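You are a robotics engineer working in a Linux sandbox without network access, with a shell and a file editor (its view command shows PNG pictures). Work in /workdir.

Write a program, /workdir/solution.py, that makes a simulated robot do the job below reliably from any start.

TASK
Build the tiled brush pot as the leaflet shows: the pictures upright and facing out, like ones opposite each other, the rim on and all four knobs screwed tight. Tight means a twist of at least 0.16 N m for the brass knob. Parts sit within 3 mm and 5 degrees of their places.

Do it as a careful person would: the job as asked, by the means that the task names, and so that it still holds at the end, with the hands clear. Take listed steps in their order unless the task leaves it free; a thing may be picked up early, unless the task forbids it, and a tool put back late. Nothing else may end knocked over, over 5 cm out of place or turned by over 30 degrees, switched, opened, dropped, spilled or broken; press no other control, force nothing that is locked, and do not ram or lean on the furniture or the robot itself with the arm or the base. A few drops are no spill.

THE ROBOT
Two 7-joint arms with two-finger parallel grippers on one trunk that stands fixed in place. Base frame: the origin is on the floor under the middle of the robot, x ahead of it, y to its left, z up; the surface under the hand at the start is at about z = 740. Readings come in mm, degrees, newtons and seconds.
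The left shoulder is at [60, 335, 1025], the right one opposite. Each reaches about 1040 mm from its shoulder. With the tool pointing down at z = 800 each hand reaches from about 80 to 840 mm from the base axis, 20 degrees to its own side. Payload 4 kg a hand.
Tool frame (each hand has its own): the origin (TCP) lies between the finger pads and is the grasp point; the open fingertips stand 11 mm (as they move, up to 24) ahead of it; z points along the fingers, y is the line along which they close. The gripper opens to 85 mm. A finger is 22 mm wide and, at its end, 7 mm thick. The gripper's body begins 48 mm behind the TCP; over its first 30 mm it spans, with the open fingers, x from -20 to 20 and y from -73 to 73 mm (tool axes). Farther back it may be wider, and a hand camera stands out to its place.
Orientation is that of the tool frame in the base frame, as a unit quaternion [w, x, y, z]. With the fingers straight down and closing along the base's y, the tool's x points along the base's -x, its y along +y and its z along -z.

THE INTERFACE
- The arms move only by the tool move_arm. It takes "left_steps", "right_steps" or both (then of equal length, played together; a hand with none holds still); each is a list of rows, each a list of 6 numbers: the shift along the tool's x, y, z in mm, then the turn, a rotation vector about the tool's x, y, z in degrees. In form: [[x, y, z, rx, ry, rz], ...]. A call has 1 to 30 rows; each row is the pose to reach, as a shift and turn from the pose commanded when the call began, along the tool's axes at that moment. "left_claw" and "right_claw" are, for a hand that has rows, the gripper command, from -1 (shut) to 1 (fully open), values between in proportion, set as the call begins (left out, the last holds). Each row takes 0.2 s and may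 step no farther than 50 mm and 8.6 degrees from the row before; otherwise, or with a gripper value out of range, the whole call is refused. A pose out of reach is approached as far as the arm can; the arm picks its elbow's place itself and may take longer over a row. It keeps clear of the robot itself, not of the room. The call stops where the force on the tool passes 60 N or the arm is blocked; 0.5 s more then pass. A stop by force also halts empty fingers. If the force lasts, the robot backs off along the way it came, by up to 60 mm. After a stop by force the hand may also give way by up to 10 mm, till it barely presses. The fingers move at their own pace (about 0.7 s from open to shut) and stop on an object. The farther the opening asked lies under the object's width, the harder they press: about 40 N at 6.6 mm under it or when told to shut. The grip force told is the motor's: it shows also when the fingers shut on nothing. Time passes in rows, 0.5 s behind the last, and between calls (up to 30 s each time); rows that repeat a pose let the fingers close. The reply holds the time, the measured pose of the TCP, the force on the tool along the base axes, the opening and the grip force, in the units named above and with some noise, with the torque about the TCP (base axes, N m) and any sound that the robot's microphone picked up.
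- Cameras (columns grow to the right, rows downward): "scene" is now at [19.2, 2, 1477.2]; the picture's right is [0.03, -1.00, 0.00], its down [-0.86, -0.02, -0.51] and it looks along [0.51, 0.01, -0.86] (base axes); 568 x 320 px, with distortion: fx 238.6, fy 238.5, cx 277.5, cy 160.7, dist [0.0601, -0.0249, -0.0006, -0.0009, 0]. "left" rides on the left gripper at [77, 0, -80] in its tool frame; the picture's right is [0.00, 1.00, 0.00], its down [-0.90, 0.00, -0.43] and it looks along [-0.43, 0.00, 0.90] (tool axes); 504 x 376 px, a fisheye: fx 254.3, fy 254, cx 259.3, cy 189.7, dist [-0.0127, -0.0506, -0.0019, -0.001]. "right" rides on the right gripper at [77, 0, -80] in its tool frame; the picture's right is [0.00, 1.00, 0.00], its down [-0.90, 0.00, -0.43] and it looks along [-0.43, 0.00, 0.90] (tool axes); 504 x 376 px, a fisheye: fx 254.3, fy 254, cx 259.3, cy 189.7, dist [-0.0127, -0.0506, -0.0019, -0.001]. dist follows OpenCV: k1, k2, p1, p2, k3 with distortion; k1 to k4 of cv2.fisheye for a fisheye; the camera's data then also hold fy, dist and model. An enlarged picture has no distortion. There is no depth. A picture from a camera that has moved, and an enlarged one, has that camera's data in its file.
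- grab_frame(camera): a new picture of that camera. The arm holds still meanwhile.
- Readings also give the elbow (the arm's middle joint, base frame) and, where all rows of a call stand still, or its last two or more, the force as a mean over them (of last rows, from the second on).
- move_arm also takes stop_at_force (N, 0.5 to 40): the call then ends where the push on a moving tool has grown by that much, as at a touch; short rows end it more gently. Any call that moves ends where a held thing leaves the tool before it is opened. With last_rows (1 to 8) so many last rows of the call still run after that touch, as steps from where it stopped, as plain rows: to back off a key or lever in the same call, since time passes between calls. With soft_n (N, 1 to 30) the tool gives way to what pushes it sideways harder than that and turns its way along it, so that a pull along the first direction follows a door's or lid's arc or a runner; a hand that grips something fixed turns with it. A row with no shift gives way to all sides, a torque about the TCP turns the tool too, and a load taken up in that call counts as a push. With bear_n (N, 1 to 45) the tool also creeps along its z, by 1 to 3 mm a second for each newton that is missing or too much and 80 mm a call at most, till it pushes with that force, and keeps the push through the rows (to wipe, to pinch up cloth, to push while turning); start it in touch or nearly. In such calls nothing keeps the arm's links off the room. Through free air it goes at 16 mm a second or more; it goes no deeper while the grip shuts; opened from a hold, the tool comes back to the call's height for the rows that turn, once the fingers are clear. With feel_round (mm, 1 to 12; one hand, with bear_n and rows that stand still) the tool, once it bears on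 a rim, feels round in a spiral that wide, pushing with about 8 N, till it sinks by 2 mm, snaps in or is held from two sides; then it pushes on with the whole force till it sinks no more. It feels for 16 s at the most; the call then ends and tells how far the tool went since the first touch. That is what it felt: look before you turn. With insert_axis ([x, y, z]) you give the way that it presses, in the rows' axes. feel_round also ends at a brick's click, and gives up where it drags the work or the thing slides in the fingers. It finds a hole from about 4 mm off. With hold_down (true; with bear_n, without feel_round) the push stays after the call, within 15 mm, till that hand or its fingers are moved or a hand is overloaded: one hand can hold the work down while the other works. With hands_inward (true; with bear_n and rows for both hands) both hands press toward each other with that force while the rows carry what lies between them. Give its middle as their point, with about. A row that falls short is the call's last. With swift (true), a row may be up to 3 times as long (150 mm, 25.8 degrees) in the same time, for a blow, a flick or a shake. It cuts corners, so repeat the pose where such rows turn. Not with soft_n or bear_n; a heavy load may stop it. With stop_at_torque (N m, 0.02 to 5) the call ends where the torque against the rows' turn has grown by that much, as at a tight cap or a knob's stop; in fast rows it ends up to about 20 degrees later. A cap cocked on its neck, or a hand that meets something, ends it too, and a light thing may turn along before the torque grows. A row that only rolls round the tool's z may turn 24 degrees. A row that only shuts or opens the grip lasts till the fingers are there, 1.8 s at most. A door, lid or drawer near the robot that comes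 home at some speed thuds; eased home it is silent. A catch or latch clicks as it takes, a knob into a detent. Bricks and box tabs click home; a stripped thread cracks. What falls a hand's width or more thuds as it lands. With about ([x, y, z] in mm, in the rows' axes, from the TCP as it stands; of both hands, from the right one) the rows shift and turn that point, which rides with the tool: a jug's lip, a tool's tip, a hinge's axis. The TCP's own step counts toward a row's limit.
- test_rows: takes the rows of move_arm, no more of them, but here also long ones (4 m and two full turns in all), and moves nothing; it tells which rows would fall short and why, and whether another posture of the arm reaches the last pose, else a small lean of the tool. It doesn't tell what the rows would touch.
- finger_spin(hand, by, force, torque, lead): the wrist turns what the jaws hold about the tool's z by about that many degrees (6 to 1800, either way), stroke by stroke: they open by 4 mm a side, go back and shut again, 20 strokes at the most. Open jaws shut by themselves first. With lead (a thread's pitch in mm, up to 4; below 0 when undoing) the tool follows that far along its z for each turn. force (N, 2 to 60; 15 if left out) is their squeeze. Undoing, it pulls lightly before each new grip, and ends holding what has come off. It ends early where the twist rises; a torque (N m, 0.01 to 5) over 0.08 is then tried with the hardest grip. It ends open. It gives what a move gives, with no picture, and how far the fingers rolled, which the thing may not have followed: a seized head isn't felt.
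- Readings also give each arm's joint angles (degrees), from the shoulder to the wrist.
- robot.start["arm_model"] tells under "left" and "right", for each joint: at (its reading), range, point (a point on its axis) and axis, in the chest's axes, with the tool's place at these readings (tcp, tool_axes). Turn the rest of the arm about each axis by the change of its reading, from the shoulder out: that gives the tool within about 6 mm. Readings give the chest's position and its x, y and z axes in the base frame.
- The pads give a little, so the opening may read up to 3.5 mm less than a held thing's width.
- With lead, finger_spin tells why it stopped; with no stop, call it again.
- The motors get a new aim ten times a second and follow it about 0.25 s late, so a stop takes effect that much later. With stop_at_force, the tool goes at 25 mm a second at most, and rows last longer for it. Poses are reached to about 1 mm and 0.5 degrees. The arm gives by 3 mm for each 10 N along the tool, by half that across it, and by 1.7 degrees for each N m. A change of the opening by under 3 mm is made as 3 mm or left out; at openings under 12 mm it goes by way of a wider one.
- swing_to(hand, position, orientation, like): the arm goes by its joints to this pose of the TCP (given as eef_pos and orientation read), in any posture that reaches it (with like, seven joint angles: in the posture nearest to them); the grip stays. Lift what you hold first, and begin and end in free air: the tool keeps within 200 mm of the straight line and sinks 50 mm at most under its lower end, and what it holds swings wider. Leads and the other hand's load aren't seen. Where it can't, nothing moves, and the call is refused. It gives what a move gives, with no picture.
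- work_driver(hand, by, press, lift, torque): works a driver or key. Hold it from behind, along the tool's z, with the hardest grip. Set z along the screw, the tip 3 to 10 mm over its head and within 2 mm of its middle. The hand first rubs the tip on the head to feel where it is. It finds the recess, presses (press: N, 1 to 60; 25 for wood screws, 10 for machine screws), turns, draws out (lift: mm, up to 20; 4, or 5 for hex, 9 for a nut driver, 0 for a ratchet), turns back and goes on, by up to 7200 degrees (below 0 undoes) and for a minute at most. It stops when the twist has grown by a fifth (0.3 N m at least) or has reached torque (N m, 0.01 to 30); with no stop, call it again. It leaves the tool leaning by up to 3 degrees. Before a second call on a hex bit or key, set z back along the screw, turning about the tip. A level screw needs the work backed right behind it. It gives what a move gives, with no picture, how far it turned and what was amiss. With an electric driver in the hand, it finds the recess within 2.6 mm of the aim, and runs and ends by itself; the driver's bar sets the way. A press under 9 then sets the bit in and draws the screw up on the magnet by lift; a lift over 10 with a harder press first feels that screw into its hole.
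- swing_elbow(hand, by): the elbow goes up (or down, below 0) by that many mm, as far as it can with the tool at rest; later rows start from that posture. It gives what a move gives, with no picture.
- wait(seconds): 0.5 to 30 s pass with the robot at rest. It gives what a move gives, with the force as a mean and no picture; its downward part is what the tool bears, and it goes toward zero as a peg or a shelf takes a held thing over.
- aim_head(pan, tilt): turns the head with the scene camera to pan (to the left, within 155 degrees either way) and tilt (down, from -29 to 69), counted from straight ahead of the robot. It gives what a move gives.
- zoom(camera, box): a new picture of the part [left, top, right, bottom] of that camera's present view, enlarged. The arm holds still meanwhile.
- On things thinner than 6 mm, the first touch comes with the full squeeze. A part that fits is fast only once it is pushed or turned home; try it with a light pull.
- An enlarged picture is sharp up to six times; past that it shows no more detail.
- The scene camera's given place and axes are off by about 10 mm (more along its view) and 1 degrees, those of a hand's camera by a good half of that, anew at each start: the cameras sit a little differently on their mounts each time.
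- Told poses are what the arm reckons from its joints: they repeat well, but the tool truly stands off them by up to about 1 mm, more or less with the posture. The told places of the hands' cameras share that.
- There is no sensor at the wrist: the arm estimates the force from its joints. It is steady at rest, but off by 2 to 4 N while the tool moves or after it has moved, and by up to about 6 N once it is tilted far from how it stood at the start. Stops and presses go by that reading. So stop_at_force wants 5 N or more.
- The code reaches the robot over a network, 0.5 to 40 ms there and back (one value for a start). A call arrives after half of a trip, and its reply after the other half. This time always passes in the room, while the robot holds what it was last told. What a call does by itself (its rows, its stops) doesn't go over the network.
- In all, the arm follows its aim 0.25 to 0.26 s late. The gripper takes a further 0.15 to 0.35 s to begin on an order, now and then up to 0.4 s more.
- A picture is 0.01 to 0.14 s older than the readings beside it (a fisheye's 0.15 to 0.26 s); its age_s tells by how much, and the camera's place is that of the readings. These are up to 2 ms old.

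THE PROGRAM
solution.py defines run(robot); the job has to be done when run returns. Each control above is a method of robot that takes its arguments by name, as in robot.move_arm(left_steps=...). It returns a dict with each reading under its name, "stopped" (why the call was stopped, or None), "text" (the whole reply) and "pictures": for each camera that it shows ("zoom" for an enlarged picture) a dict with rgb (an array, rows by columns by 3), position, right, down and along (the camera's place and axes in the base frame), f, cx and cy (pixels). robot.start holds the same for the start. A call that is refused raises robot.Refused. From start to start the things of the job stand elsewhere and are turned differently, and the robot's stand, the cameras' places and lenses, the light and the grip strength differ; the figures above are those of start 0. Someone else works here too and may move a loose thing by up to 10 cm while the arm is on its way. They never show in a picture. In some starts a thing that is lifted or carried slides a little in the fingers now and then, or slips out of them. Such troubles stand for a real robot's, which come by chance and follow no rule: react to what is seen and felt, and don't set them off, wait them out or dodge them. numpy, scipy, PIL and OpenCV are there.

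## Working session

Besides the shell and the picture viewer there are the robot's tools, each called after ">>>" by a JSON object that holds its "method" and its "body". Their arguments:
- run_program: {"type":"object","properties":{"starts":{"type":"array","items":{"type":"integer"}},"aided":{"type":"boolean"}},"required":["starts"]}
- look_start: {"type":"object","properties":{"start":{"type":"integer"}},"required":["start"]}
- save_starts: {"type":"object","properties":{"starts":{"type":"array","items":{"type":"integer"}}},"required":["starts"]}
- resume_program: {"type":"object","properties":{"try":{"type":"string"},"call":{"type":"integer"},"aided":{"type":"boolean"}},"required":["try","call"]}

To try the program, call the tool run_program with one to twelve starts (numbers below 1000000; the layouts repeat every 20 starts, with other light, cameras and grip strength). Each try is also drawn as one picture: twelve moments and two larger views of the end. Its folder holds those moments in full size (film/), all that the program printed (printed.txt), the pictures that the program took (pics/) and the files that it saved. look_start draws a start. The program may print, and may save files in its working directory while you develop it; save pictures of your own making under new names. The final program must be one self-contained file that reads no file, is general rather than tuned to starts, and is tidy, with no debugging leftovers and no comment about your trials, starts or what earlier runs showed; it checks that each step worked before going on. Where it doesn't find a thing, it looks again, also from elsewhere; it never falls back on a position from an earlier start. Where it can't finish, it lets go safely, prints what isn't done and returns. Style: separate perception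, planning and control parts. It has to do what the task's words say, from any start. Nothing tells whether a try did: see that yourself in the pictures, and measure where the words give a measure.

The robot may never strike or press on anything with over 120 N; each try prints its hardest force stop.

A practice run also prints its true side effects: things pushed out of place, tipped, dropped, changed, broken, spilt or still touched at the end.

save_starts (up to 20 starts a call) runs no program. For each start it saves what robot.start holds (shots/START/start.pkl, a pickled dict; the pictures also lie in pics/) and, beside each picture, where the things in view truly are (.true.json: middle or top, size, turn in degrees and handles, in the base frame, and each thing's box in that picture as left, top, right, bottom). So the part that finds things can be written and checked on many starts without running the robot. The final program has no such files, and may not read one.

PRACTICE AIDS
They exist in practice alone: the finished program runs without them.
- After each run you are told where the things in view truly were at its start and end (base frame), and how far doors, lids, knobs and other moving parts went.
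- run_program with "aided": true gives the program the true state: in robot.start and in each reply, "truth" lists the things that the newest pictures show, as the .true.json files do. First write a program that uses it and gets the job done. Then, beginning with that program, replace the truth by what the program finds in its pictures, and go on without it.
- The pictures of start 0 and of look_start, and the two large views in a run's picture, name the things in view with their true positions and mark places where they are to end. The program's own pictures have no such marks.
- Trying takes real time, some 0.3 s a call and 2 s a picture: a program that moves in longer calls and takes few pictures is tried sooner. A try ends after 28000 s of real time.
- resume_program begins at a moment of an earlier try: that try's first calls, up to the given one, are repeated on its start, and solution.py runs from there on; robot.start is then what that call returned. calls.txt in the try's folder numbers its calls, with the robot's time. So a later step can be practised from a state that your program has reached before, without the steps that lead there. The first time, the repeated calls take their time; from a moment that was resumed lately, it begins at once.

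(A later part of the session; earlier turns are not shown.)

```bash
cd /workdir && ls && wc -l src/*.py && cat build.py && cat src/job.py
```

```text
armdev.py
base_lib.py
build.py
dev.py
dump.py
ed.py
lay.py
log.txt
main.py
meas.py
mont.py
pics
probe009.py
pv.py
runs
shots
solution.py
src
src_014
src_016
start0
sv.py
t0.py
t1.py
t10.py
t11.py
t12.py
t13.py
t14.py
t15.py
t16.py
t17.py
t18.py
t19.py
t2.py
t20.py
t21.py
t22.py
t23.py
t24.py
t25.py
t3.py
t4.py
t5.py
t6.py
t7.py
t8.py
t9.py
tab.py
v
    51 src/arm0.py
   243 src/control.py
    85 src/debug.py
   287 src/edges.py
    26 src/exp1.py
    43 src/exp2.py
   107 src/geometry.py
   543 src/job.py
   302 src/parts.py
   326 src/planning.py
   139 src/regrip.py
   238 src/strays.py
   161 src/survey.py
  2551 total
import sys,os
mods=['head','geometry','parts','edges','survey','strays','planning','regrip','control','job']+sys.argv[1:]
open('/workdir/solution.py','w').write(''.join(open(f'/workdir/src/{m}.py').read() for m in mods if os.path.exists(f'/workdir/src/{m}.py')))


# ======================================================================================
# The job, 1: keeping track of the table
# ======================================================================================

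KIT = {'post': 4, 'tile': 4, 'rim': 1, 'knob': 4}
HOLDERS = {'stand': 'post', 'rack': 'tile'}
SURVEY_BOX = [110, 0, 410, 270]


class Bench:
    """The two arms and what they have seen of the table."""

    def __init__(self, robot):
        link = Link(robot)
        self.arms = {hand: Arm(link, hand) for hand in SIDES}
        self.calibrated = set()
        self.active = None
        self.surveys = 0
        self.base = None
        self.mounted = {}  # by kind and place; posed in the frame of the pot's base
        self.fixtures, self.loose = [], []
        self.leads = []  # parts as they were last seen, before they went missing

    @property
    def pot(self):
        if self.base is None:
            return []
        return [self.base, *(part.at(self.base.pose @ part.pose) for part in self.mounted.values())]

    def surroundings(self, without=None):
        return [part for part in self.fixtures + self.loose if part is not without]

    def things(self, without=None):
        return self.surroundings(without) + self.pot

    def missing(self, kind):
        """How many parts of a kind are neither in the pot, nor in a hand, nor seen on the table."""
        known = [*self.mounted.values(), *self.loose, *(arm.load for arm in self.arms.values() if arm.load)]
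        return KIT[kind] - sum(part.kind == kind for part in known)

    def free_places(self, kind):
        return [place for place in range(KIT[kind]) if (kind, place) not in self.mounted]

    def go(self, arm, goal, still=2):
        """Move one arm through free air, with the other one out of the way."""
        for other in self.arms.values():
            if not other.load and (other is not arm or other.is_contorted):
                self.park(other)
        self.active = arm.hand
        arm.travel(goal, Solids(self.things()), still)

    def park(self, arm):
        goal = rest_pose(arm.hand)
        if arm.is_contorted:
            arm.glide(within_reach(arm.hand, at_height(arm.pose, CRUISE_Z)))
            arm.swing(goal)
        if arm.miss(goal)[0] > 10:
            arm.travel(goal, Solids(self.things()), still=0)
            if arm.is_askew:
                arm.swing(goal)

    def survey(self, arm, tools):
        views = []
        for tool in tools:
            self.go(arm, tool)
            views.append(arm.snap(SURVEY_BOX, arm.occluders()))
        return views

    def take_stock(self):
        """Look over the whole table, see what is still where it was, and search for the rest."""
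        attempt, self.surveys = self.surveys, self.surveys + 1
        views = {hand: self.survey(self.arms[hand], survey_poses(hand, attempt))
                 for hand in sorted(SIDES, key=lambda hand: hand != self.active)}
        every_view = sum(views.values(), [])
        self.find_pot(every_view)
        self.find_fixtures(every_view)
        for hand in reversed(views):
            if hand not in self.calibrated:
                self.calibrate(self.arms[hand], views[hand])
        for holder in self.fixtures:
            if holder.kind in HOLDERS:
                holder.pose = fitted(holder, every_view, ON_TABLE, self.things(without=holder))[1].pose
        for part in list(self.loose):
            if fitted(part, every_view, NEARLY, self.things(without=part))[0] < 0.2:
                self.lose_track_of(part)
        if attempt == 0:
            for kind in ('rim', 'knob'):
                self.loose += self.lying_flat(kind, every_view)
        for holder in self.fixtures:
            if holder.kind in HOLDERS:
                self.inspect(holder, HOLDERS[holder.kind])
        for kind in KIT:
            self.search(kind, every_view)

    def find_pot(self, views):
        if self.mounted and self.follow_pot(views):
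            return
        base = TableMap(views).take('base')
        if base is None:
            raise Mishap('the base of the pot is not to be seen')
        quarters = round((yaw_of(self.base.pose) - yaw_of(base.pose)) / 90) if self.base else 0
        self.base = base.at(base.pose @ upright(0, 0, 0, 90 * quarters))
        if len(self.calibrated) == len(self.arms):
            self.follow_pot(views)

    def follow_pot(self, views):
        """Bring the pot's place up to date; tells whether the views show it near where it was."""
        whole = match_near_first(self.pot, views, (UNMOVED, ON_TABLE), self.surroundings())
        base, *mounted = (part.at(whole.motion @ part.pose) for part in self.pot)
        alone = match([base], views, UNMOVED, self.surroundings() + mounted)
        if not whole.found and (whole.support < 0.12 or alone.support < 0.28):
            return False
        self.base.pose = alone.motion @ base.pose if alone.found else base.pose
        return True

    def find_fixtures(self, views):
        """The holders and the leaflet; one that the table's map does not show is taken to be where it was."""
        table = TableMap(views).without([self.base])
        found = {part.kind: part for part in self.fixtures}
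        for kind in HOLDERS:
            known = found.get(kind)
            if known and match([known], views, UNMOVED, self.things(without=known)).found:
                table.without([known])
            else:
                found[kind] = table.take(kind) or known
        table.take('rim')
        found['leaflet'] = table.take_leaflet() or found.get('leaflet')
        self.fixtures = list(filter(None, found.values()))

    def calibrate(self, arm, earlier_views):
        """Learn how the hand's camera sits on its mount, by viewing the base from all round."""
        views = []
        for tool in circling_poses(arm.hand, self.base):
            self.go(arm, tool)
            views.append(arm.look_at([self.base], 18))
        result = calibration(views, self.base, self.surroundings())
        if result is None:
            raise Mishap('the views of the base do not agree')
        arm.lens.error, self.base.pose = result
        self.calibrated.add(arm.hand)
        for view in earlier_views:
            view.camera = view.camera @ arm.lens.error

    def lying_flat(self, kind, views):
        """The rim or the knobs that the table's map shows besides the known things, as if they were upright."""
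        table = TableMap(views, self.things()).without(self.things())
        rims = [table.take('rim')] if self.missing('rim') else []
        parts = {'rim': rims, 'knob': table.take_knobs(self.missing('knob'))}.get(kind, [])
        return [fitted(part, views, ON_TABLE, self.things())[1] for part in parts if part]

    def inspect(self, holder, kind):
        """Find out what stands in a holder, looking from its near end and, if need be, from its far end."""
        row = [Part(kind, holder.pose @ upright(0, y, HOLDER_TOP)) for y in HOLDER_PLACES]
        for eye in sorted(transform(holder.pose, [(0, -150, 330), (0, 150, 330)]), key=lambda eye: eye[0]):
            unknown = [place for place in row if all(flat_distance(place.pose, part.pose) > 15 for part in self.loose)]
            if not unknown or not self.missing(kind):
                return
            arm, tool = viewpoint(self.arms.values(), eye, np.concatenate([place.corners for place in unknown]), self.active)[1]
            self.go(arm, tool)
            for place in unknown:
                if self.missing(kind):
                    others = [holder, *(other for other in row if other is not place)]
                    self.loose += filter(None, [identify(place, arm.look_at([place], 8), others)])

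    def lose_track_of(self, part):
        self.loose = [other for other in self.loose if other is not part]
        self.leads = [part, *self.leads[:3]]

    def search(self, kind, views):
        """Find the missing parts of a kind: where they were last seen, in the pot, or wherever they have fallen."""
        leads = [part for part in self.leads if part.kind == kind]

        def round_last_place():
            arm = min(self.arms.values(), key=lambda arm: np.linalg.norm(leads[0].middle - shoulder(arm.hand)))
            closer = self.survey(arm, glancing_poses(arm.hand, leads[0].middle))
            return guess_strays(kind, closer + views[::2], self.things()) + leads

        sources = [lambda: still_there(leads, views, self.things()),
                   lambda: guess_seated(kind, self.free_places(kind), self.base, views, self.things()),
                   lambda: guess_strays(kind, views, self.things())[:4] + self.lying_flat(kind, views),
                   lambda: round_last_place()[:5] if leads else []]
        for source in sources:
            for guess in source() if self.missing(kind) else ():
                if self.missing(kind) and not self.is_known(guess):
                    self.examine(guess)

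    def is_known(self, part):
        return Solids(self.loose + self.pot[1:]).clearance(part.middle[None]) < 0

    def examine(self, guess):
        """Look closely from several sides and take note of the part that is there; tells whether there is one."""
        views = []
        for arm, tool in close_viewpoints(self.arms.values(), guess, self.active, self.things()):
            self.go(arm, tool)
            views.append(arm.look_at([guess], 15))
        part = recognise(guess, views, self.things())
        if part is None or self.is_known(part):
            return False
        place, seat = seat_of(part, self.base) or (None, None)
        if place in self.free_places(part.kind) and (part.picture or part.kind != 'tile'):
            self.mounted[part.kind, place] = part.at(seat)
        else:
            self.loose.append(part)
        return True


# ======================================================================================
# The job, 2: building the pot
# ======================================================================================

TOUCH = 6.0
SEATED = {'post': 2.2, 'tile': 9.0, 'rim': 6.0, 'knob': 2.2}  # how near its seat a part has to come to rest
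SUNK = {'post': 7.0, 'tile': 7.0, 'rim': 7.0, 'knob': 3.0}
NUDGES = [(0, 0, 0), (1.2, 0, 0), (-1.2, 0, 0), (0, 1.2, 1), (0, -1.2, -1)]  # along the tool's x and y, and in yaw
THREAD = 360 * (ROD_TIP - KNOB_SINK - RIM_SEAT - RIM_HEIGHT)  # degrees that take a knob down to the rim, at 1 mm pitch
FREE_TURNING = 6 * STROKE  # a knob surely runs freely this far
SNUG = 0.2  # N m
LAST_TWIST = 12.0  # degrees past snug; this leaves about twice the twist that is asked for
HOLD_DOWN = 12.0  # N
MOST_STEPS = 90
MOST_SETBACKS = 6


@dataclass
class Screwing:
    """How far a knob has come on its rod."""
    turned: float = 0.0
    run_down: bool = False
    snug: bool = False
    tight: bool = False


class Builder:
    def __init__(self, robot):
        self.bench = Bench(robot)
        self.knobs = [Screwing() for _ in range(4)]
        self.setbacks = 0  # since the pot last grew
        self.random = np.random.default_rng(0)

    def whim(self):
        """A little chance in the costs of plans, so that one that has failed is not tried over and over."""
        return self.random.uniform(0, 2.0 * max(self.setbacks - 1, 0))

    def steps_left(self):
        """What the leaflet still asks for, in its order: each entry is a kind, a picture and the places open to it."""
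        mounted, free = self.bench.mounted, self.bench.free_places
        fish_sides = {(place + (part.picture == 'flower')) % 2 for (_, place), part in mounted.items() if part.picture} or {0, 1}
        steps = [('post', None, free('post')),
                 ('tile', 'fish', [place for place in free('tile') if place % 2 in fish_sides]),
                 ('tile', 'flower', [place for place in free('tile') if place % 2 not in fish_sides or len(fish_sides) == 2]),
                 ('rim', None, free('rim')),
                 ('twist', None, [place for place in range(4) if ('knob', place) in mounted and not self.knobs[place].tight]),
                 ('knob', None, free('knob'))]
        return [step for step in steps if step[2]]

    def build(self):
        """Work through the steps, looking anew after each mishap, till they are done or nothing helps."""
        in_doubt = True
        for _ in range(MOST_STEPS):
            if not self.steps_left() or self.setbacks > MOST_SETBACKS:
                return
            try:
                if in_doubt:
                    self.free_hands()
                    self.bench.take_stock()
                    in_doubt = False
                else:
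                    self.do_step(*self.steps_left()[0])
            except Mishap as mishap:
                print(f'Looking again: {mishap}.')
                self.setbacks += 1
                in_doubt = True

    def free_hands(self):
        """Put down what is held, and take the fingers off whatever else they are on."""
        for arm in self.bench.arms.values():
            if arm.load:
                self.put_down(arm)
            elif arm.lost:
                self.bench.lose_track_of(arm.lost)
            if arm.reading('grip_force') > 5:
                arm.set_opening(arm.opening + FINGER_ROOM)
            arm.lost = None

    def do_step(self, kind, picture, places):
        bench = self.bench
        if kind == 'twist':
            self.screw(places[0])
            return
        parts = [part for part in bench.loose if part.kind == kind and part.picture in (picture, None)]
        if not parts:
            raise Mishap(f'no {picture or kind} part is to be seen')
        ready = [part for part in parts if tilt_of(part.pose) < 5 and part.picture == picture]
        if any(self.set_right(part) for part in parts if part not in ready):
            return
        ready = [part for part in ready if flat_distance(part.pose, bench.base.pose) < 85] or ready
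        plans = [plan_transfer(ready, place, bench.base, bench.things(), bench.active, self.whim) for place in places if ready]
        plans = [plan for plan in plans if plan[1]]
        if plans:
            transfer = max(plans, key=lambda plan: plan[0])[1]
            if self.pick(transfer):
                self.mount(bench.arms[transfer.hand], transfer.place, transfer.seat)
        elif not any(self.set_right(part) for part in ready):
            raise Mishap(f'no {kind} can be brought to the pot')

    def pick(self, transfer):
        """Take a part; tells False if a close look shows it so different that the plan must be made anew."""
        bench, arm, part = self.bench, self.bench.arms[transfer.hand], transfer.part
        handling = HANDLING[part.kind]
        arm.set_opening(handling.opening)
        bench.go(arm, raised(part.pose @ transfer.grasp, handling.look_from))
        seen = locate(part, arm.look_at([part], 12), bench.things(without=part))
        if seen is None:
            bench.lose_track_of(part)
            raise Mishap(f'the {part.kind} is not where it was')
        turned, part.pose = abs(yaw_of(inverse(part.pose) @ seen)) > 20, seen
        goal = part.pose @ transfer.grasp
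        if turned or np.isinf(strain(arm.hand, goal)):
            return False
        arm.glide(raised(goal, handling.look_from - 15))
        bench.lose_track_of(part)
        arm.take(part, transfer.grasp, handling.width)
        arm.glide(raised(arm.pose, handling.lift), step=12.0, still=2)
        arm.check_load()
        return True

    def sight(self, arm, seat):
        """Go near the seat and look at the pot and at the held part."""
        bench, handling = self.bench, HANDLING[arm.load.kind]
        for _ in range(3):
            hover = raised(bench.base.pose @ seat @ inverse(arm.load.pose), handling.hover)
            bench.go(arm, sighting_pose(arm, hover, bench.base))
            if bench.follow_pot([arm.look_at(bench.pot, 10)]):
                arm.check_load()
                return
            bench.find_pot(bench.survey(arm, glancing_poses(arm.hand, arm.pose[:3, 3])))
        raise Mishap('the pot is not to be made out')

    def mount(self, arm, place, seat):
        """Put the held part in its seat, let go and see that it is there."""
        bench, part = self.bench, arm.load
        handling = HANDLING[part.kind]
        for nudges in (NUDGES[:1], NUDGES):
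            self.sight(arm, seat)
            hover = raised(bench.base.pose @ seat @ inverse(arm.load.pose), handling.hover)
            arm.glide(hover)
            if self.lower(arm, bench.base.pose @ seat, nudges):
                break
            arm.glide(hover, step=12.0)
        else:
            raise Mishap(f'the {part.kind} does not go into its seat')
        arm.release(handling.opening)
        placed = part.at(bench.base.pose @ seat)
        if part.kind == 'knob':
            self.knobs[place] = Screwing()
        else:
            arm.glide(raised(arm.pose, handling.look_from), still=2)
            clearness, seen = fitted(placed, [arm.look_at([placed], 10)], IN_HOLDER, bench.things())
            if clearness < 0.25 or seat_of(seen, bench.base) is None:
                self.find_again(placed)
                return
        bench.mounted[part.kind, place] = part.at(seat)
        arm.lost, self.setbacks = None, 0

    def find_again(self, part):
        if not self.bench.examine(part):
            raise Mishap(f'the {part.kind} is not where it was put')

    @staticmethod
    def lower(arm, seat, nudges):
        """Lower the held part into a seat, trying a little aside where it catches; tells whether it got home."""
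        kind = arm.load.kind
        handling = HANDLING[kind]
        height = handling.entry + 3
        for x, y, yaw in nudges:
            aside = turn([0, 0, tool_yaw(arm.pose)]) @ (-x, y, 0)
            aim = shifted(seat, aside) @ upright(0, 0, 0, yaw * (kind != 'knob'))
            if not Builder.descend(arm, aim, height):
                arm.glide(raised(aim, handling.hover) @ inverse(arm.load.pose), step=12.0)
                return False
            gap = arm.carried()[0].pose[2, 3] - seat[2, 3]
            if gap > SEATED[kind]:
                arm.check_load()
                gap = arm.carried()[0].pose[2, 3] - seat[2, 3]
            if gap < SEATED[kind]:
                return gap > -SUNK[kind]
            height = handling.entry + 3 if gap > handling.entry - 15 and kind == 'tile' else gap + 4
            arm.glide(raised(arm.pose, height - gap + 1), step=10.0)
        return False

    @staticmethod
    def descend(arm, seat, height):
        """Take the held part from a height over a seat down to its first touch; tells whether there was one."""
        goal, foot = seat @ inverse(arm.load.pose), arm.load.pose[:3, 3]
        if arm.load.kind == 'tile' and height > HANDLING['tile'].entry:
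            over, dipped, pushed, level, entered = groove_entry(arm.hand, arm.load, seat)
            arm.home_in(over, foot)
            if arm.feel_to(dipped, TOUCH, 2.0):
                return True
            arm.glide(pushed, step=2.0)
            arm.glide(level, step=2.0)
            stages = [(entered, 2.0)]
        else:
            arm.home_in(raised(goal, height), foot)
            stages = [(raised(goal, height - 10), 2.0)] if height > 10 else []
        if height > 21:
            stages.append((raised(goal, 10), 5.0))
        return any(arm.feel_to(tool, TOUCH, step) for tool, step in [*stages, (raised(goal, -8), 2.0)])

    def set_right(self, part):
        """Take a part from where it is and put it down so that it is easier to use; tells whether there is a way to."""
        bench = self.bench
        for arm in bench.arms.values():
            bench.park(arm)
        for plan in itertools.islice(plan_regrips(part, bench.things(without=part), self.whim), 20):
            arm, pick, put = bench.arms[plan.hand], part.pose @ plan.grasp, plan.rest @ plan.grasp
            ready = backed(pick, APPROACH)
            if arm.can_reach([at_height(ready, CRUISE_Z), ready, pick, raised(pick, 100), raised(put, 100), put]):
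                break
        else:
            return False
        arm.set_opening(plan.width + FINGER_ROOM)
        bench.go(arm, ready)
        bench.lose_track_of(part)
        clearness, part = fitted(part, [arm.look_at([part], 12)], NEARLY, bench.things())
        if clearness < 0.2:
            raise Mishap(f'the {part.kind} is not where it was')
        arm.glide(backed(part.pose @ plan.grasp, APPROACH - 10))
        arm.take(part, plan.grasp, plan.width)
        arm.glide(raised(arm.pose, 20), step=8.0, still=2)
        self.put_down(arm)
        return True

    def put_down(self, arm):
        """Stand or lay the held part on a free spot, and look how it has come to rest."""
        bench, opening = self.bench, arm.opening + FINGER_ROOM
        arm.check_load()
        rests = plan_rests(arm.hand, arm.pose, arm.load, round(arm.opening), free_spots(bench.things()), Solids(bench.things()))
        for _, rest in itertools.islice(rests, 20):
            put = rest @ inverse(arm.load.pose)
            if arm.can_reach([raised(arm.pose, 100), raised(put, 100), put]):
                break
        else:
            rest = rest_as_held(arm.hand, arm.carried()[0], free_spots(bench.things()))
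        bench.go(arm, raised(rest @ inverse(arm.load.pose), 40))
        seen = arm.check_load()
        put = rest @ inverse(arm.load.pose)
        arm.glide(raised(put, 10 if seen else 40), step=10.0)
        arm.feel_to(raised(put, -10), TOUCH, 2.0)
        arm.glide(raised(arm.pose, 0.5))
        arm.release(opening)
        arm.glide(backed(arm.pose, APPROACH), step=10.0)
        bench.loose.append(arm.lost)
        bench.go(arm, within_reach(arm.hand, tool_pose(at_height(arm.pose, 980)[:3, 3], tool_yaw(arm.pose))))
        part, arm.lost = arm.lost, None
        bench.lose_track_of(part)
        self.find_again(part)

    def screw(self, place):
        """Take a knob one stage further: down its rod, on till it is snug, or through its last twist."""
        arm, start, end, pot_has_turned = self.reach_knob(place)
        knob = self.knobs[place]
        if not knob.run_down:
            self.run_down(arm, knob, start, end)
        elif not knob.snug and not (pot_has_turned and knob.turned > THREAD):
            self.spin_down(arm, knob)
        else:
            arm.grip_flats()
            if abs(arm.opening - HANDLING['knob'].width) > 2:
                raise Mishap('the fingers did not shut on the knob')
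            arm.twist(LAST_TWIST, HOLD_DOWN)
            knob.tight, self.setbacks = True, 0
        arm.set_opening(HANDLING['knob'].opening)
        arm.glide(raised(arm.pose, HANDLING['knob'].look_from))

    def reach_knob(self, place):
        """Look at a knob on its rod and set the open fingers beside it.

        Gives the arm, the ends of its stroke, and whether the pot has turned since it was last seen.
        """
        bench, handling = self.bench, HANDLING['knob']
        held = bench.mounted['knob', place]
        held.pose = at_height(held.pose, ROD_TIP - KNOB_SINK - min(self.knobs[place].turned, THREAD) / 360)
        arm, (start, _) = plan_screwing(bench.arms.values(), held.at(bench.base.pose @ held.pose), bench.active)
        arm.set_opening(handling.opening)
        bench.go(arm, raised(start, handling.look_from))
        before = bench.base.pose
        if not bench.follow_pot([arm.look_at(bench.pot, 10)]):
            raise Mishap('the pot is not where it was')
        knob = held.at(bench.base.pose @ held.pose)
        if locate(knob, arm.look_at([knob], 10), (), (ON_ROD,)) is None:
            del bench.mounted['knob', place]
            bench.lose_track_of(knob)
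            raise Mishap('the knob is not on its rod')
        start, end = screwing_poses(arm.hand, knob)
        arm.glide(raised(start, 15))
        arm.home_in(start, np.zeros(3))
        return arm, start, end, difference(before, bench.base.pose)[1] > 4

    @staticmethod
    def run_down(arm, knob, start, end):
        """Long strokes of the wrist, for as long as the knob is sure to turn freely."""
        before = knob.turned
        while not knob.run_down:
            arm.set_opening(0)
            goal, left, stalls = raised(end, (before - knob.turned - STROKE) / 360), STROKE, 0
            while left > 20 and stalls < 2:
                yaw = arm.yaw
                arm.roll(goal, -left, stop_at_torque=0.3)
                left -= yaw - arm.yaw
                knob.turned += yaw - arm.yaw
                stalls = stalls + 1 if yaw - arm.yaw < 15 else 0
            knob.run_down = stalls == 2 or knob.turned > FREE_TURNING - 60
            arm.set_opening(HANDLING['knob'].opening)
            if not knob.run_down:
                arm.roll(raised(start, (before - knob.turned) / 360), STROKE - left)
                arm.home_in(raised(start, (before - knob.turned) / 360), np.zeros(3))

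    @staticmethod
    def spin_down(arm, knob):
        """Short strokes, shorter still towards the rim, till the twist has risen in several of them running."""
        if knob.turned > THREAD + 4 * 360:
            raise Mishap('the knob does not come tight')
        risen, far_enough = 0, max(THREAD + 30, knob.turned + 30)
        while risen or knob.turned < far_enough:
            rolled, reached = arm.spin(120 if knob.turned < THREAD - 270 and not risen else 15, SNUG)
            knob.turned += rolled if reached else max(rolled, 5)
            risen = risen + 1 if reached else 0
            if risen == (2 if knob.turned > THREAD - 100 else 4):
                knob.snug = True
                return


def run(robot):
    builder = Builder(robot)
    builder.build()
    for finish in (builder.free_hands, *(functools.partial(builder.bench.park, arm) for arm in builder.bench.arms.values())):
        with contextlib.suppress(Mishap):
            finish()
    for kind, picture, places in builder.steps_left():
        print(f'Not done: {len(places)} x {picture or ""} {"tightening" if kind == "twist" else kind}.')
```

```bash
cd /workdir && cat src/control.py
```

```text
# ======================================================================================
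# Control: moving one arm, gripping and taking pictures
# ======================================================================================

ROWS_PER_CALL = 28
ROW_SWING = 7.4
ROW_ROLL = 12.0


class Mishap(Exception):
    """A step did not go as planned; the table has to be looked at anew."""


class Refusal(Mishap):
    """The robot would not take a call, and nothing has moved."""


class Link:
    """The robot and its newest readings."""

    def __init__(self, robot):
        self.robot = robot
        self.readings = robot.start

    def call(self, name, **arguments):
        try:
            reply = getattr(self.robot, name)(**arguments)
        except self.robot.Refused as refusal:
            raise Refusal(f'{name} was refused: {refusal}') from refusal
        if 'left_eef_pos' in reply:
            self.readings = reply
        return reply


class Arm:
    def __init__(self, link, hand):
        self.link, self.hand = link, hand
        self.lens = Lens(link.readings['pictures'][hand], self.pose)
        self.load = None  # the held part, posed in the tool frame
        self.gripped = None  # the same, as it was before any sliding
        self.lost = None  # where the last part was let go of or lost

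    def reading(self, name):
        return self.link.readings[f'{self.hand}_{name}']

    @property
    def pose(self):
        w, x, y, z = self.reading('orientation')
        return pose(self.reading('eef_pos'), Rotation.from_quat([x, y, z, w]).as_matrix())

    @property
    def yaw(self):
        return wound_yaw(self.hand, self.pose, 180 - self.reading('joint angles')[6])

    @property
    def opening(self):
        return self.reading('grip_width')

    def gripper(self, tool=None):
        return Part('gripper', self.pose if tool is None else tool, gripper_shape(round(self.opening)))

    def carried(self, tool=None):
        """The held part in the base frame, as a list of one or none."""
        return [self.load.at((self.pose if tool is None else tool) @ self.load.pose)] if self.load else []

    def occluders(self, tool=None):
        return [self.gripper(tool), *self.carried(tool)]

    @property
    def body(self):
        """Points on the gripper and its load, in the tool frame."""
        return np.concatenate([transform(part.pose, part.shape.skin) for part in self.occluders(np.eye(4))])

    def rows(self, poses):
        steps = [inverse(self.pose) @ tool for tool in poses]
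        return {f'{self.hand}_steps': [[float(value) for value in np.r_[step[:3, 3], turn_vector(step)]] for step in steps]}

    def send(self, poses, **options):
        """One call through the poses; tells why it was stopped, if it was."""
        stopped = self.link.call('move_arm', **self.rows(poses), **options)['stopped']
        if self.load and (self.opening < 2.5 or 'left the tool' in (stopped or '')):
            kind = self.load.kind
            self.release(HANDLING[kind].opening)
            raise Mishap(f'the {kind} slipped out of the fingers')
        return stopped

    def can_reach(self, goals):
        """Whether the joints would let the arm go through the poses in turn."""
        poses, yaw = [self.pose], self.yaw
        for goal in goals:
            goal_yaw = wound_yaw(self.hand, goal, winding(self.hand, goal))
            poses += rows_along([poses[-1], *line(poses[-1], yaw, goal, goal_yaw)], 200.0, 60.0)
            yaw = goal_yaw
        try:
            return 'every row is in reach' in self.link.call('test_rows', **self.rows(poses[1:]))['text']
        except Refusal:
            return False

    def follow(self, path, step, still=0, **options):
        """Go along closely spaced poses, in as many calls as that takes."""
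        rows = rows_along([self.pose, *path], step, ROW_SWING)
        size = int(np.ceil(len(rows) / np.ceil(len(rows) / ROWS_PER_CALL)))
        for first in range(0, len(rows), size):
            pause = rows[-1:] * still if first + size >= len(rows) else []
            stopped = self.send(rows[first:first + size] + pause, **options)
            if stopped:
                return stopped
        return None

    def glide(self, goal, step=20.0, still=0, **options):
        """A straight move."""
        path = line(self.pose, self.yaw, goal, self.yaw + wrap(tool_yaw(goal) - self.yaw), step / 4)
        return self.follow(path, step, still, **options)

    def feel_to(self, goal, force, step):
        """A slow straight move that ends at a touch; tells whether there was one.

        The force reading drifts as the arm moves, so a touch counts only if the tool then gets no farther.
        """
        for _ in range(6):
            before = self.pose
            if not self.glide(goal, step, stop_at_force=force):
                return False
            if self.miss(before)[0] < 1.5:
                break
            step = 2.0 if self.reading('force')[2] > force / 2 else step
            if self.reading('force')[2] > 2 * force:
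                break
        return True

    def miss(self, goal):
        return difference(goal, self.pose)

    def travel(self, goal, solids, still=2):
        """A move through free air, over whatever is in the way."""
        stretches = route(self.hand, self.pose, self.yaw, goal, self.body, solids, 32 if self.load else 20)
        if stretches is None:
            raise Mishap(f'there is no clear way for the {self.hand} arm')
        for stretch in stretches:
            sinks = self.pose[2, 3] - stretch[-1][2, 3] > 2 * flat_distance(self.pose, stretch[-1])
            stopped = self.follow(stretch, 25.0 if sinks else 42.0, still if stretch is stretches[-1] else 0)
            distance, angle = self.miss(stretch[-1])
            if stopped or distance > 8 or angle > 4:
                raise Mishap(f'the {self.hand} arm did not arrive: {stopped or "out of reach"}')

    def home_in(self, goal, point):
        """Come down on a pose till a point that rides with the tool is right over its place."""
        for _ in range(4):
            self.glide(goal, step=10.0)
            if np.linalg.norm((transform(self.pose, point) - transform(goal, point))[:2]) < 0.5:
                return

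    def set_opening(self, width):
        if abs(width - self.opening) > 3:
            self.send([self.pose], **{f'{self.hand}_claw': float(np.clip(width / 42.5 - 1, -1, 1))})

    def take(self, part, grasp, width):
        """Come in along the fingers from just short of a grasp and shut them on the part."""
        goal, opening = part.pose @ grasp, self.opening
        if self.feel_to(goal, 8.0, 5.0) and self.miss(goal)[0] > 3:
            self.glide(backed(goal, APPROACH))
            raise Mishap(f'the fingers met something on the way to the {part.kind}')
        self.set_opening(0)
        if abs(self.opening - width) > 2:
            self.set_opening(opening)
            self.glide(backed(goal, APPROACH))
            raise Mishap(f'the fingers did not shut on the {part.kind}')
        self.load = self.gripped = part.at(centred_in_fingers(inverse(self.pose) @ part.pose, grasp))

    def release(self, width):
        self.lost, self.load = self.carried()[0], None
        self.set_opening(width)

    def roll(self, goal, degrees, **options):
        """Turn about the tool's own axis, by about that much, while drifting to the goal."""
        path = line(self.pose, self.yaw, goal, self.yaw + degrees + wrap(tool_yaw(goal) - self.yaw - degrees))
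        return self.send(rows_along([self.pose, *path], 10.0, ROW_ROLL), **options)

    def spin(self, degrees, torque):
        """Let the wrist turn what is between the fingers; tells how far it rolled and whether it reached the torque."""
        reply = self.link.call('finger_spin', hand=self.hand, by=degrees, torque=torque, lead=1.0)
        return reply['fingers rolled'], 'torque' in (reply['stopped'] or '')

    def grip_flats(self):
        """Try the grip at several turns of the wrist, and take it where the fingers shut farthest."""
        opening, tries = self.opening, []
        for tool in [self.pose @ upright(0, 0, 0, angle) for angle in range(0, 48, 8)]:
            self.glide(tool)
            self.set_opening(0)
            tries.append((self.opening, tool))
            self.set_opening(opening)
        self.home_in(min(reversed(tries), key=lambda one: one[0])[1], np.zeros(3))
        self.set_opening(0)

    def twist(self, degrees, push):
        """Press along the fingers, which keeps the work from sliding, and turn them clockwise."""
        angles = [0.0] * 8 + list(np.linspace(0, degrees, 6)) + [degrees]
        self.send([self.pose @ upright(0, 0, 0, angle) for angle in angles], bear_n=push)
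        self.send([backed(self.pose, 0.3 * push)])

    @property
    def is_contorted(self):
        joints = self.reading('joint angles')
        return abs(joints[0]) > 105 or joints[1] < -5 or abs(joints[2]) > 125 or abs(joints[4]) > 120 or joints[5] < 0

    @property
    def is_askew(self):
        """Whether the elbow has drifted from its place over the line from shoulder to wrist."""
        joints = self.reading('joint angles')
        return joints[1] < 0 or abs(joints[2]) > 45

    def swing(self, goal):
        """Go by the joints to a pose in free air, arriving with the elbow up; stay if that cannot be done."""
        x, y, z, w = Rotation.from_matrix(goal[:3, :3]).as_quat()
        heading = -SIDES[self.hand] * bearing(wrist_offset(self.hand, goal))
        like = [heading, 20, 0, 90, 0, 70, 180 - winding(self.hand, goal)]
        with contextlib.suppress(Refusal):
            self.link.call('swing_to', hand=self.hand, position=goal[:3, 3].tolist(),
                           orientation=[float(value) for value in (w, x, y, z)], like=[float(value) for value in like])

    def snap(self, box, occluders):
        return self.lens.view(self.link.call('zoom', camera=self.hand, box=box)['pictures']['zoom'], occluders)

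    def picture_of(self, parts, margin, occluders):
        points = np.concatenate([transform(part.pose, part.shape.points) for part in parts])
        seen = self.lens.sees(self.pose, points, occluders)
        return self.snap(self.lens.box_around(self.pose, points[seen] if seen.any() else points, margin), occluders)

    def look_at(self, parts, margin):
        """An enlarged picture of what the gripper and its load leave in sight of the parts."""
        return self.picture_of(parts, margin, self.occluders())

    def check_load(self):
        """See how the held part lies in the fingers now; it may have slid down since it was gripped."""
        gripped = self.pose @ self.gripped.pose
        guesses = self.carried() + [self.load.at(raised(gripped, -slide))
                                    for slide in np.arange(0, HANDLING[self.load.kind].slide, 7)]
        seen = match_held(guesses, self.picture_of(guesses, 10, [self.gripper()]), self.pose)
        if seen.found:
            self.load = self.load.at(inverse(self.pose) @ seen.motion @ self.pose @ self.load.pose)
        return seen.found
```

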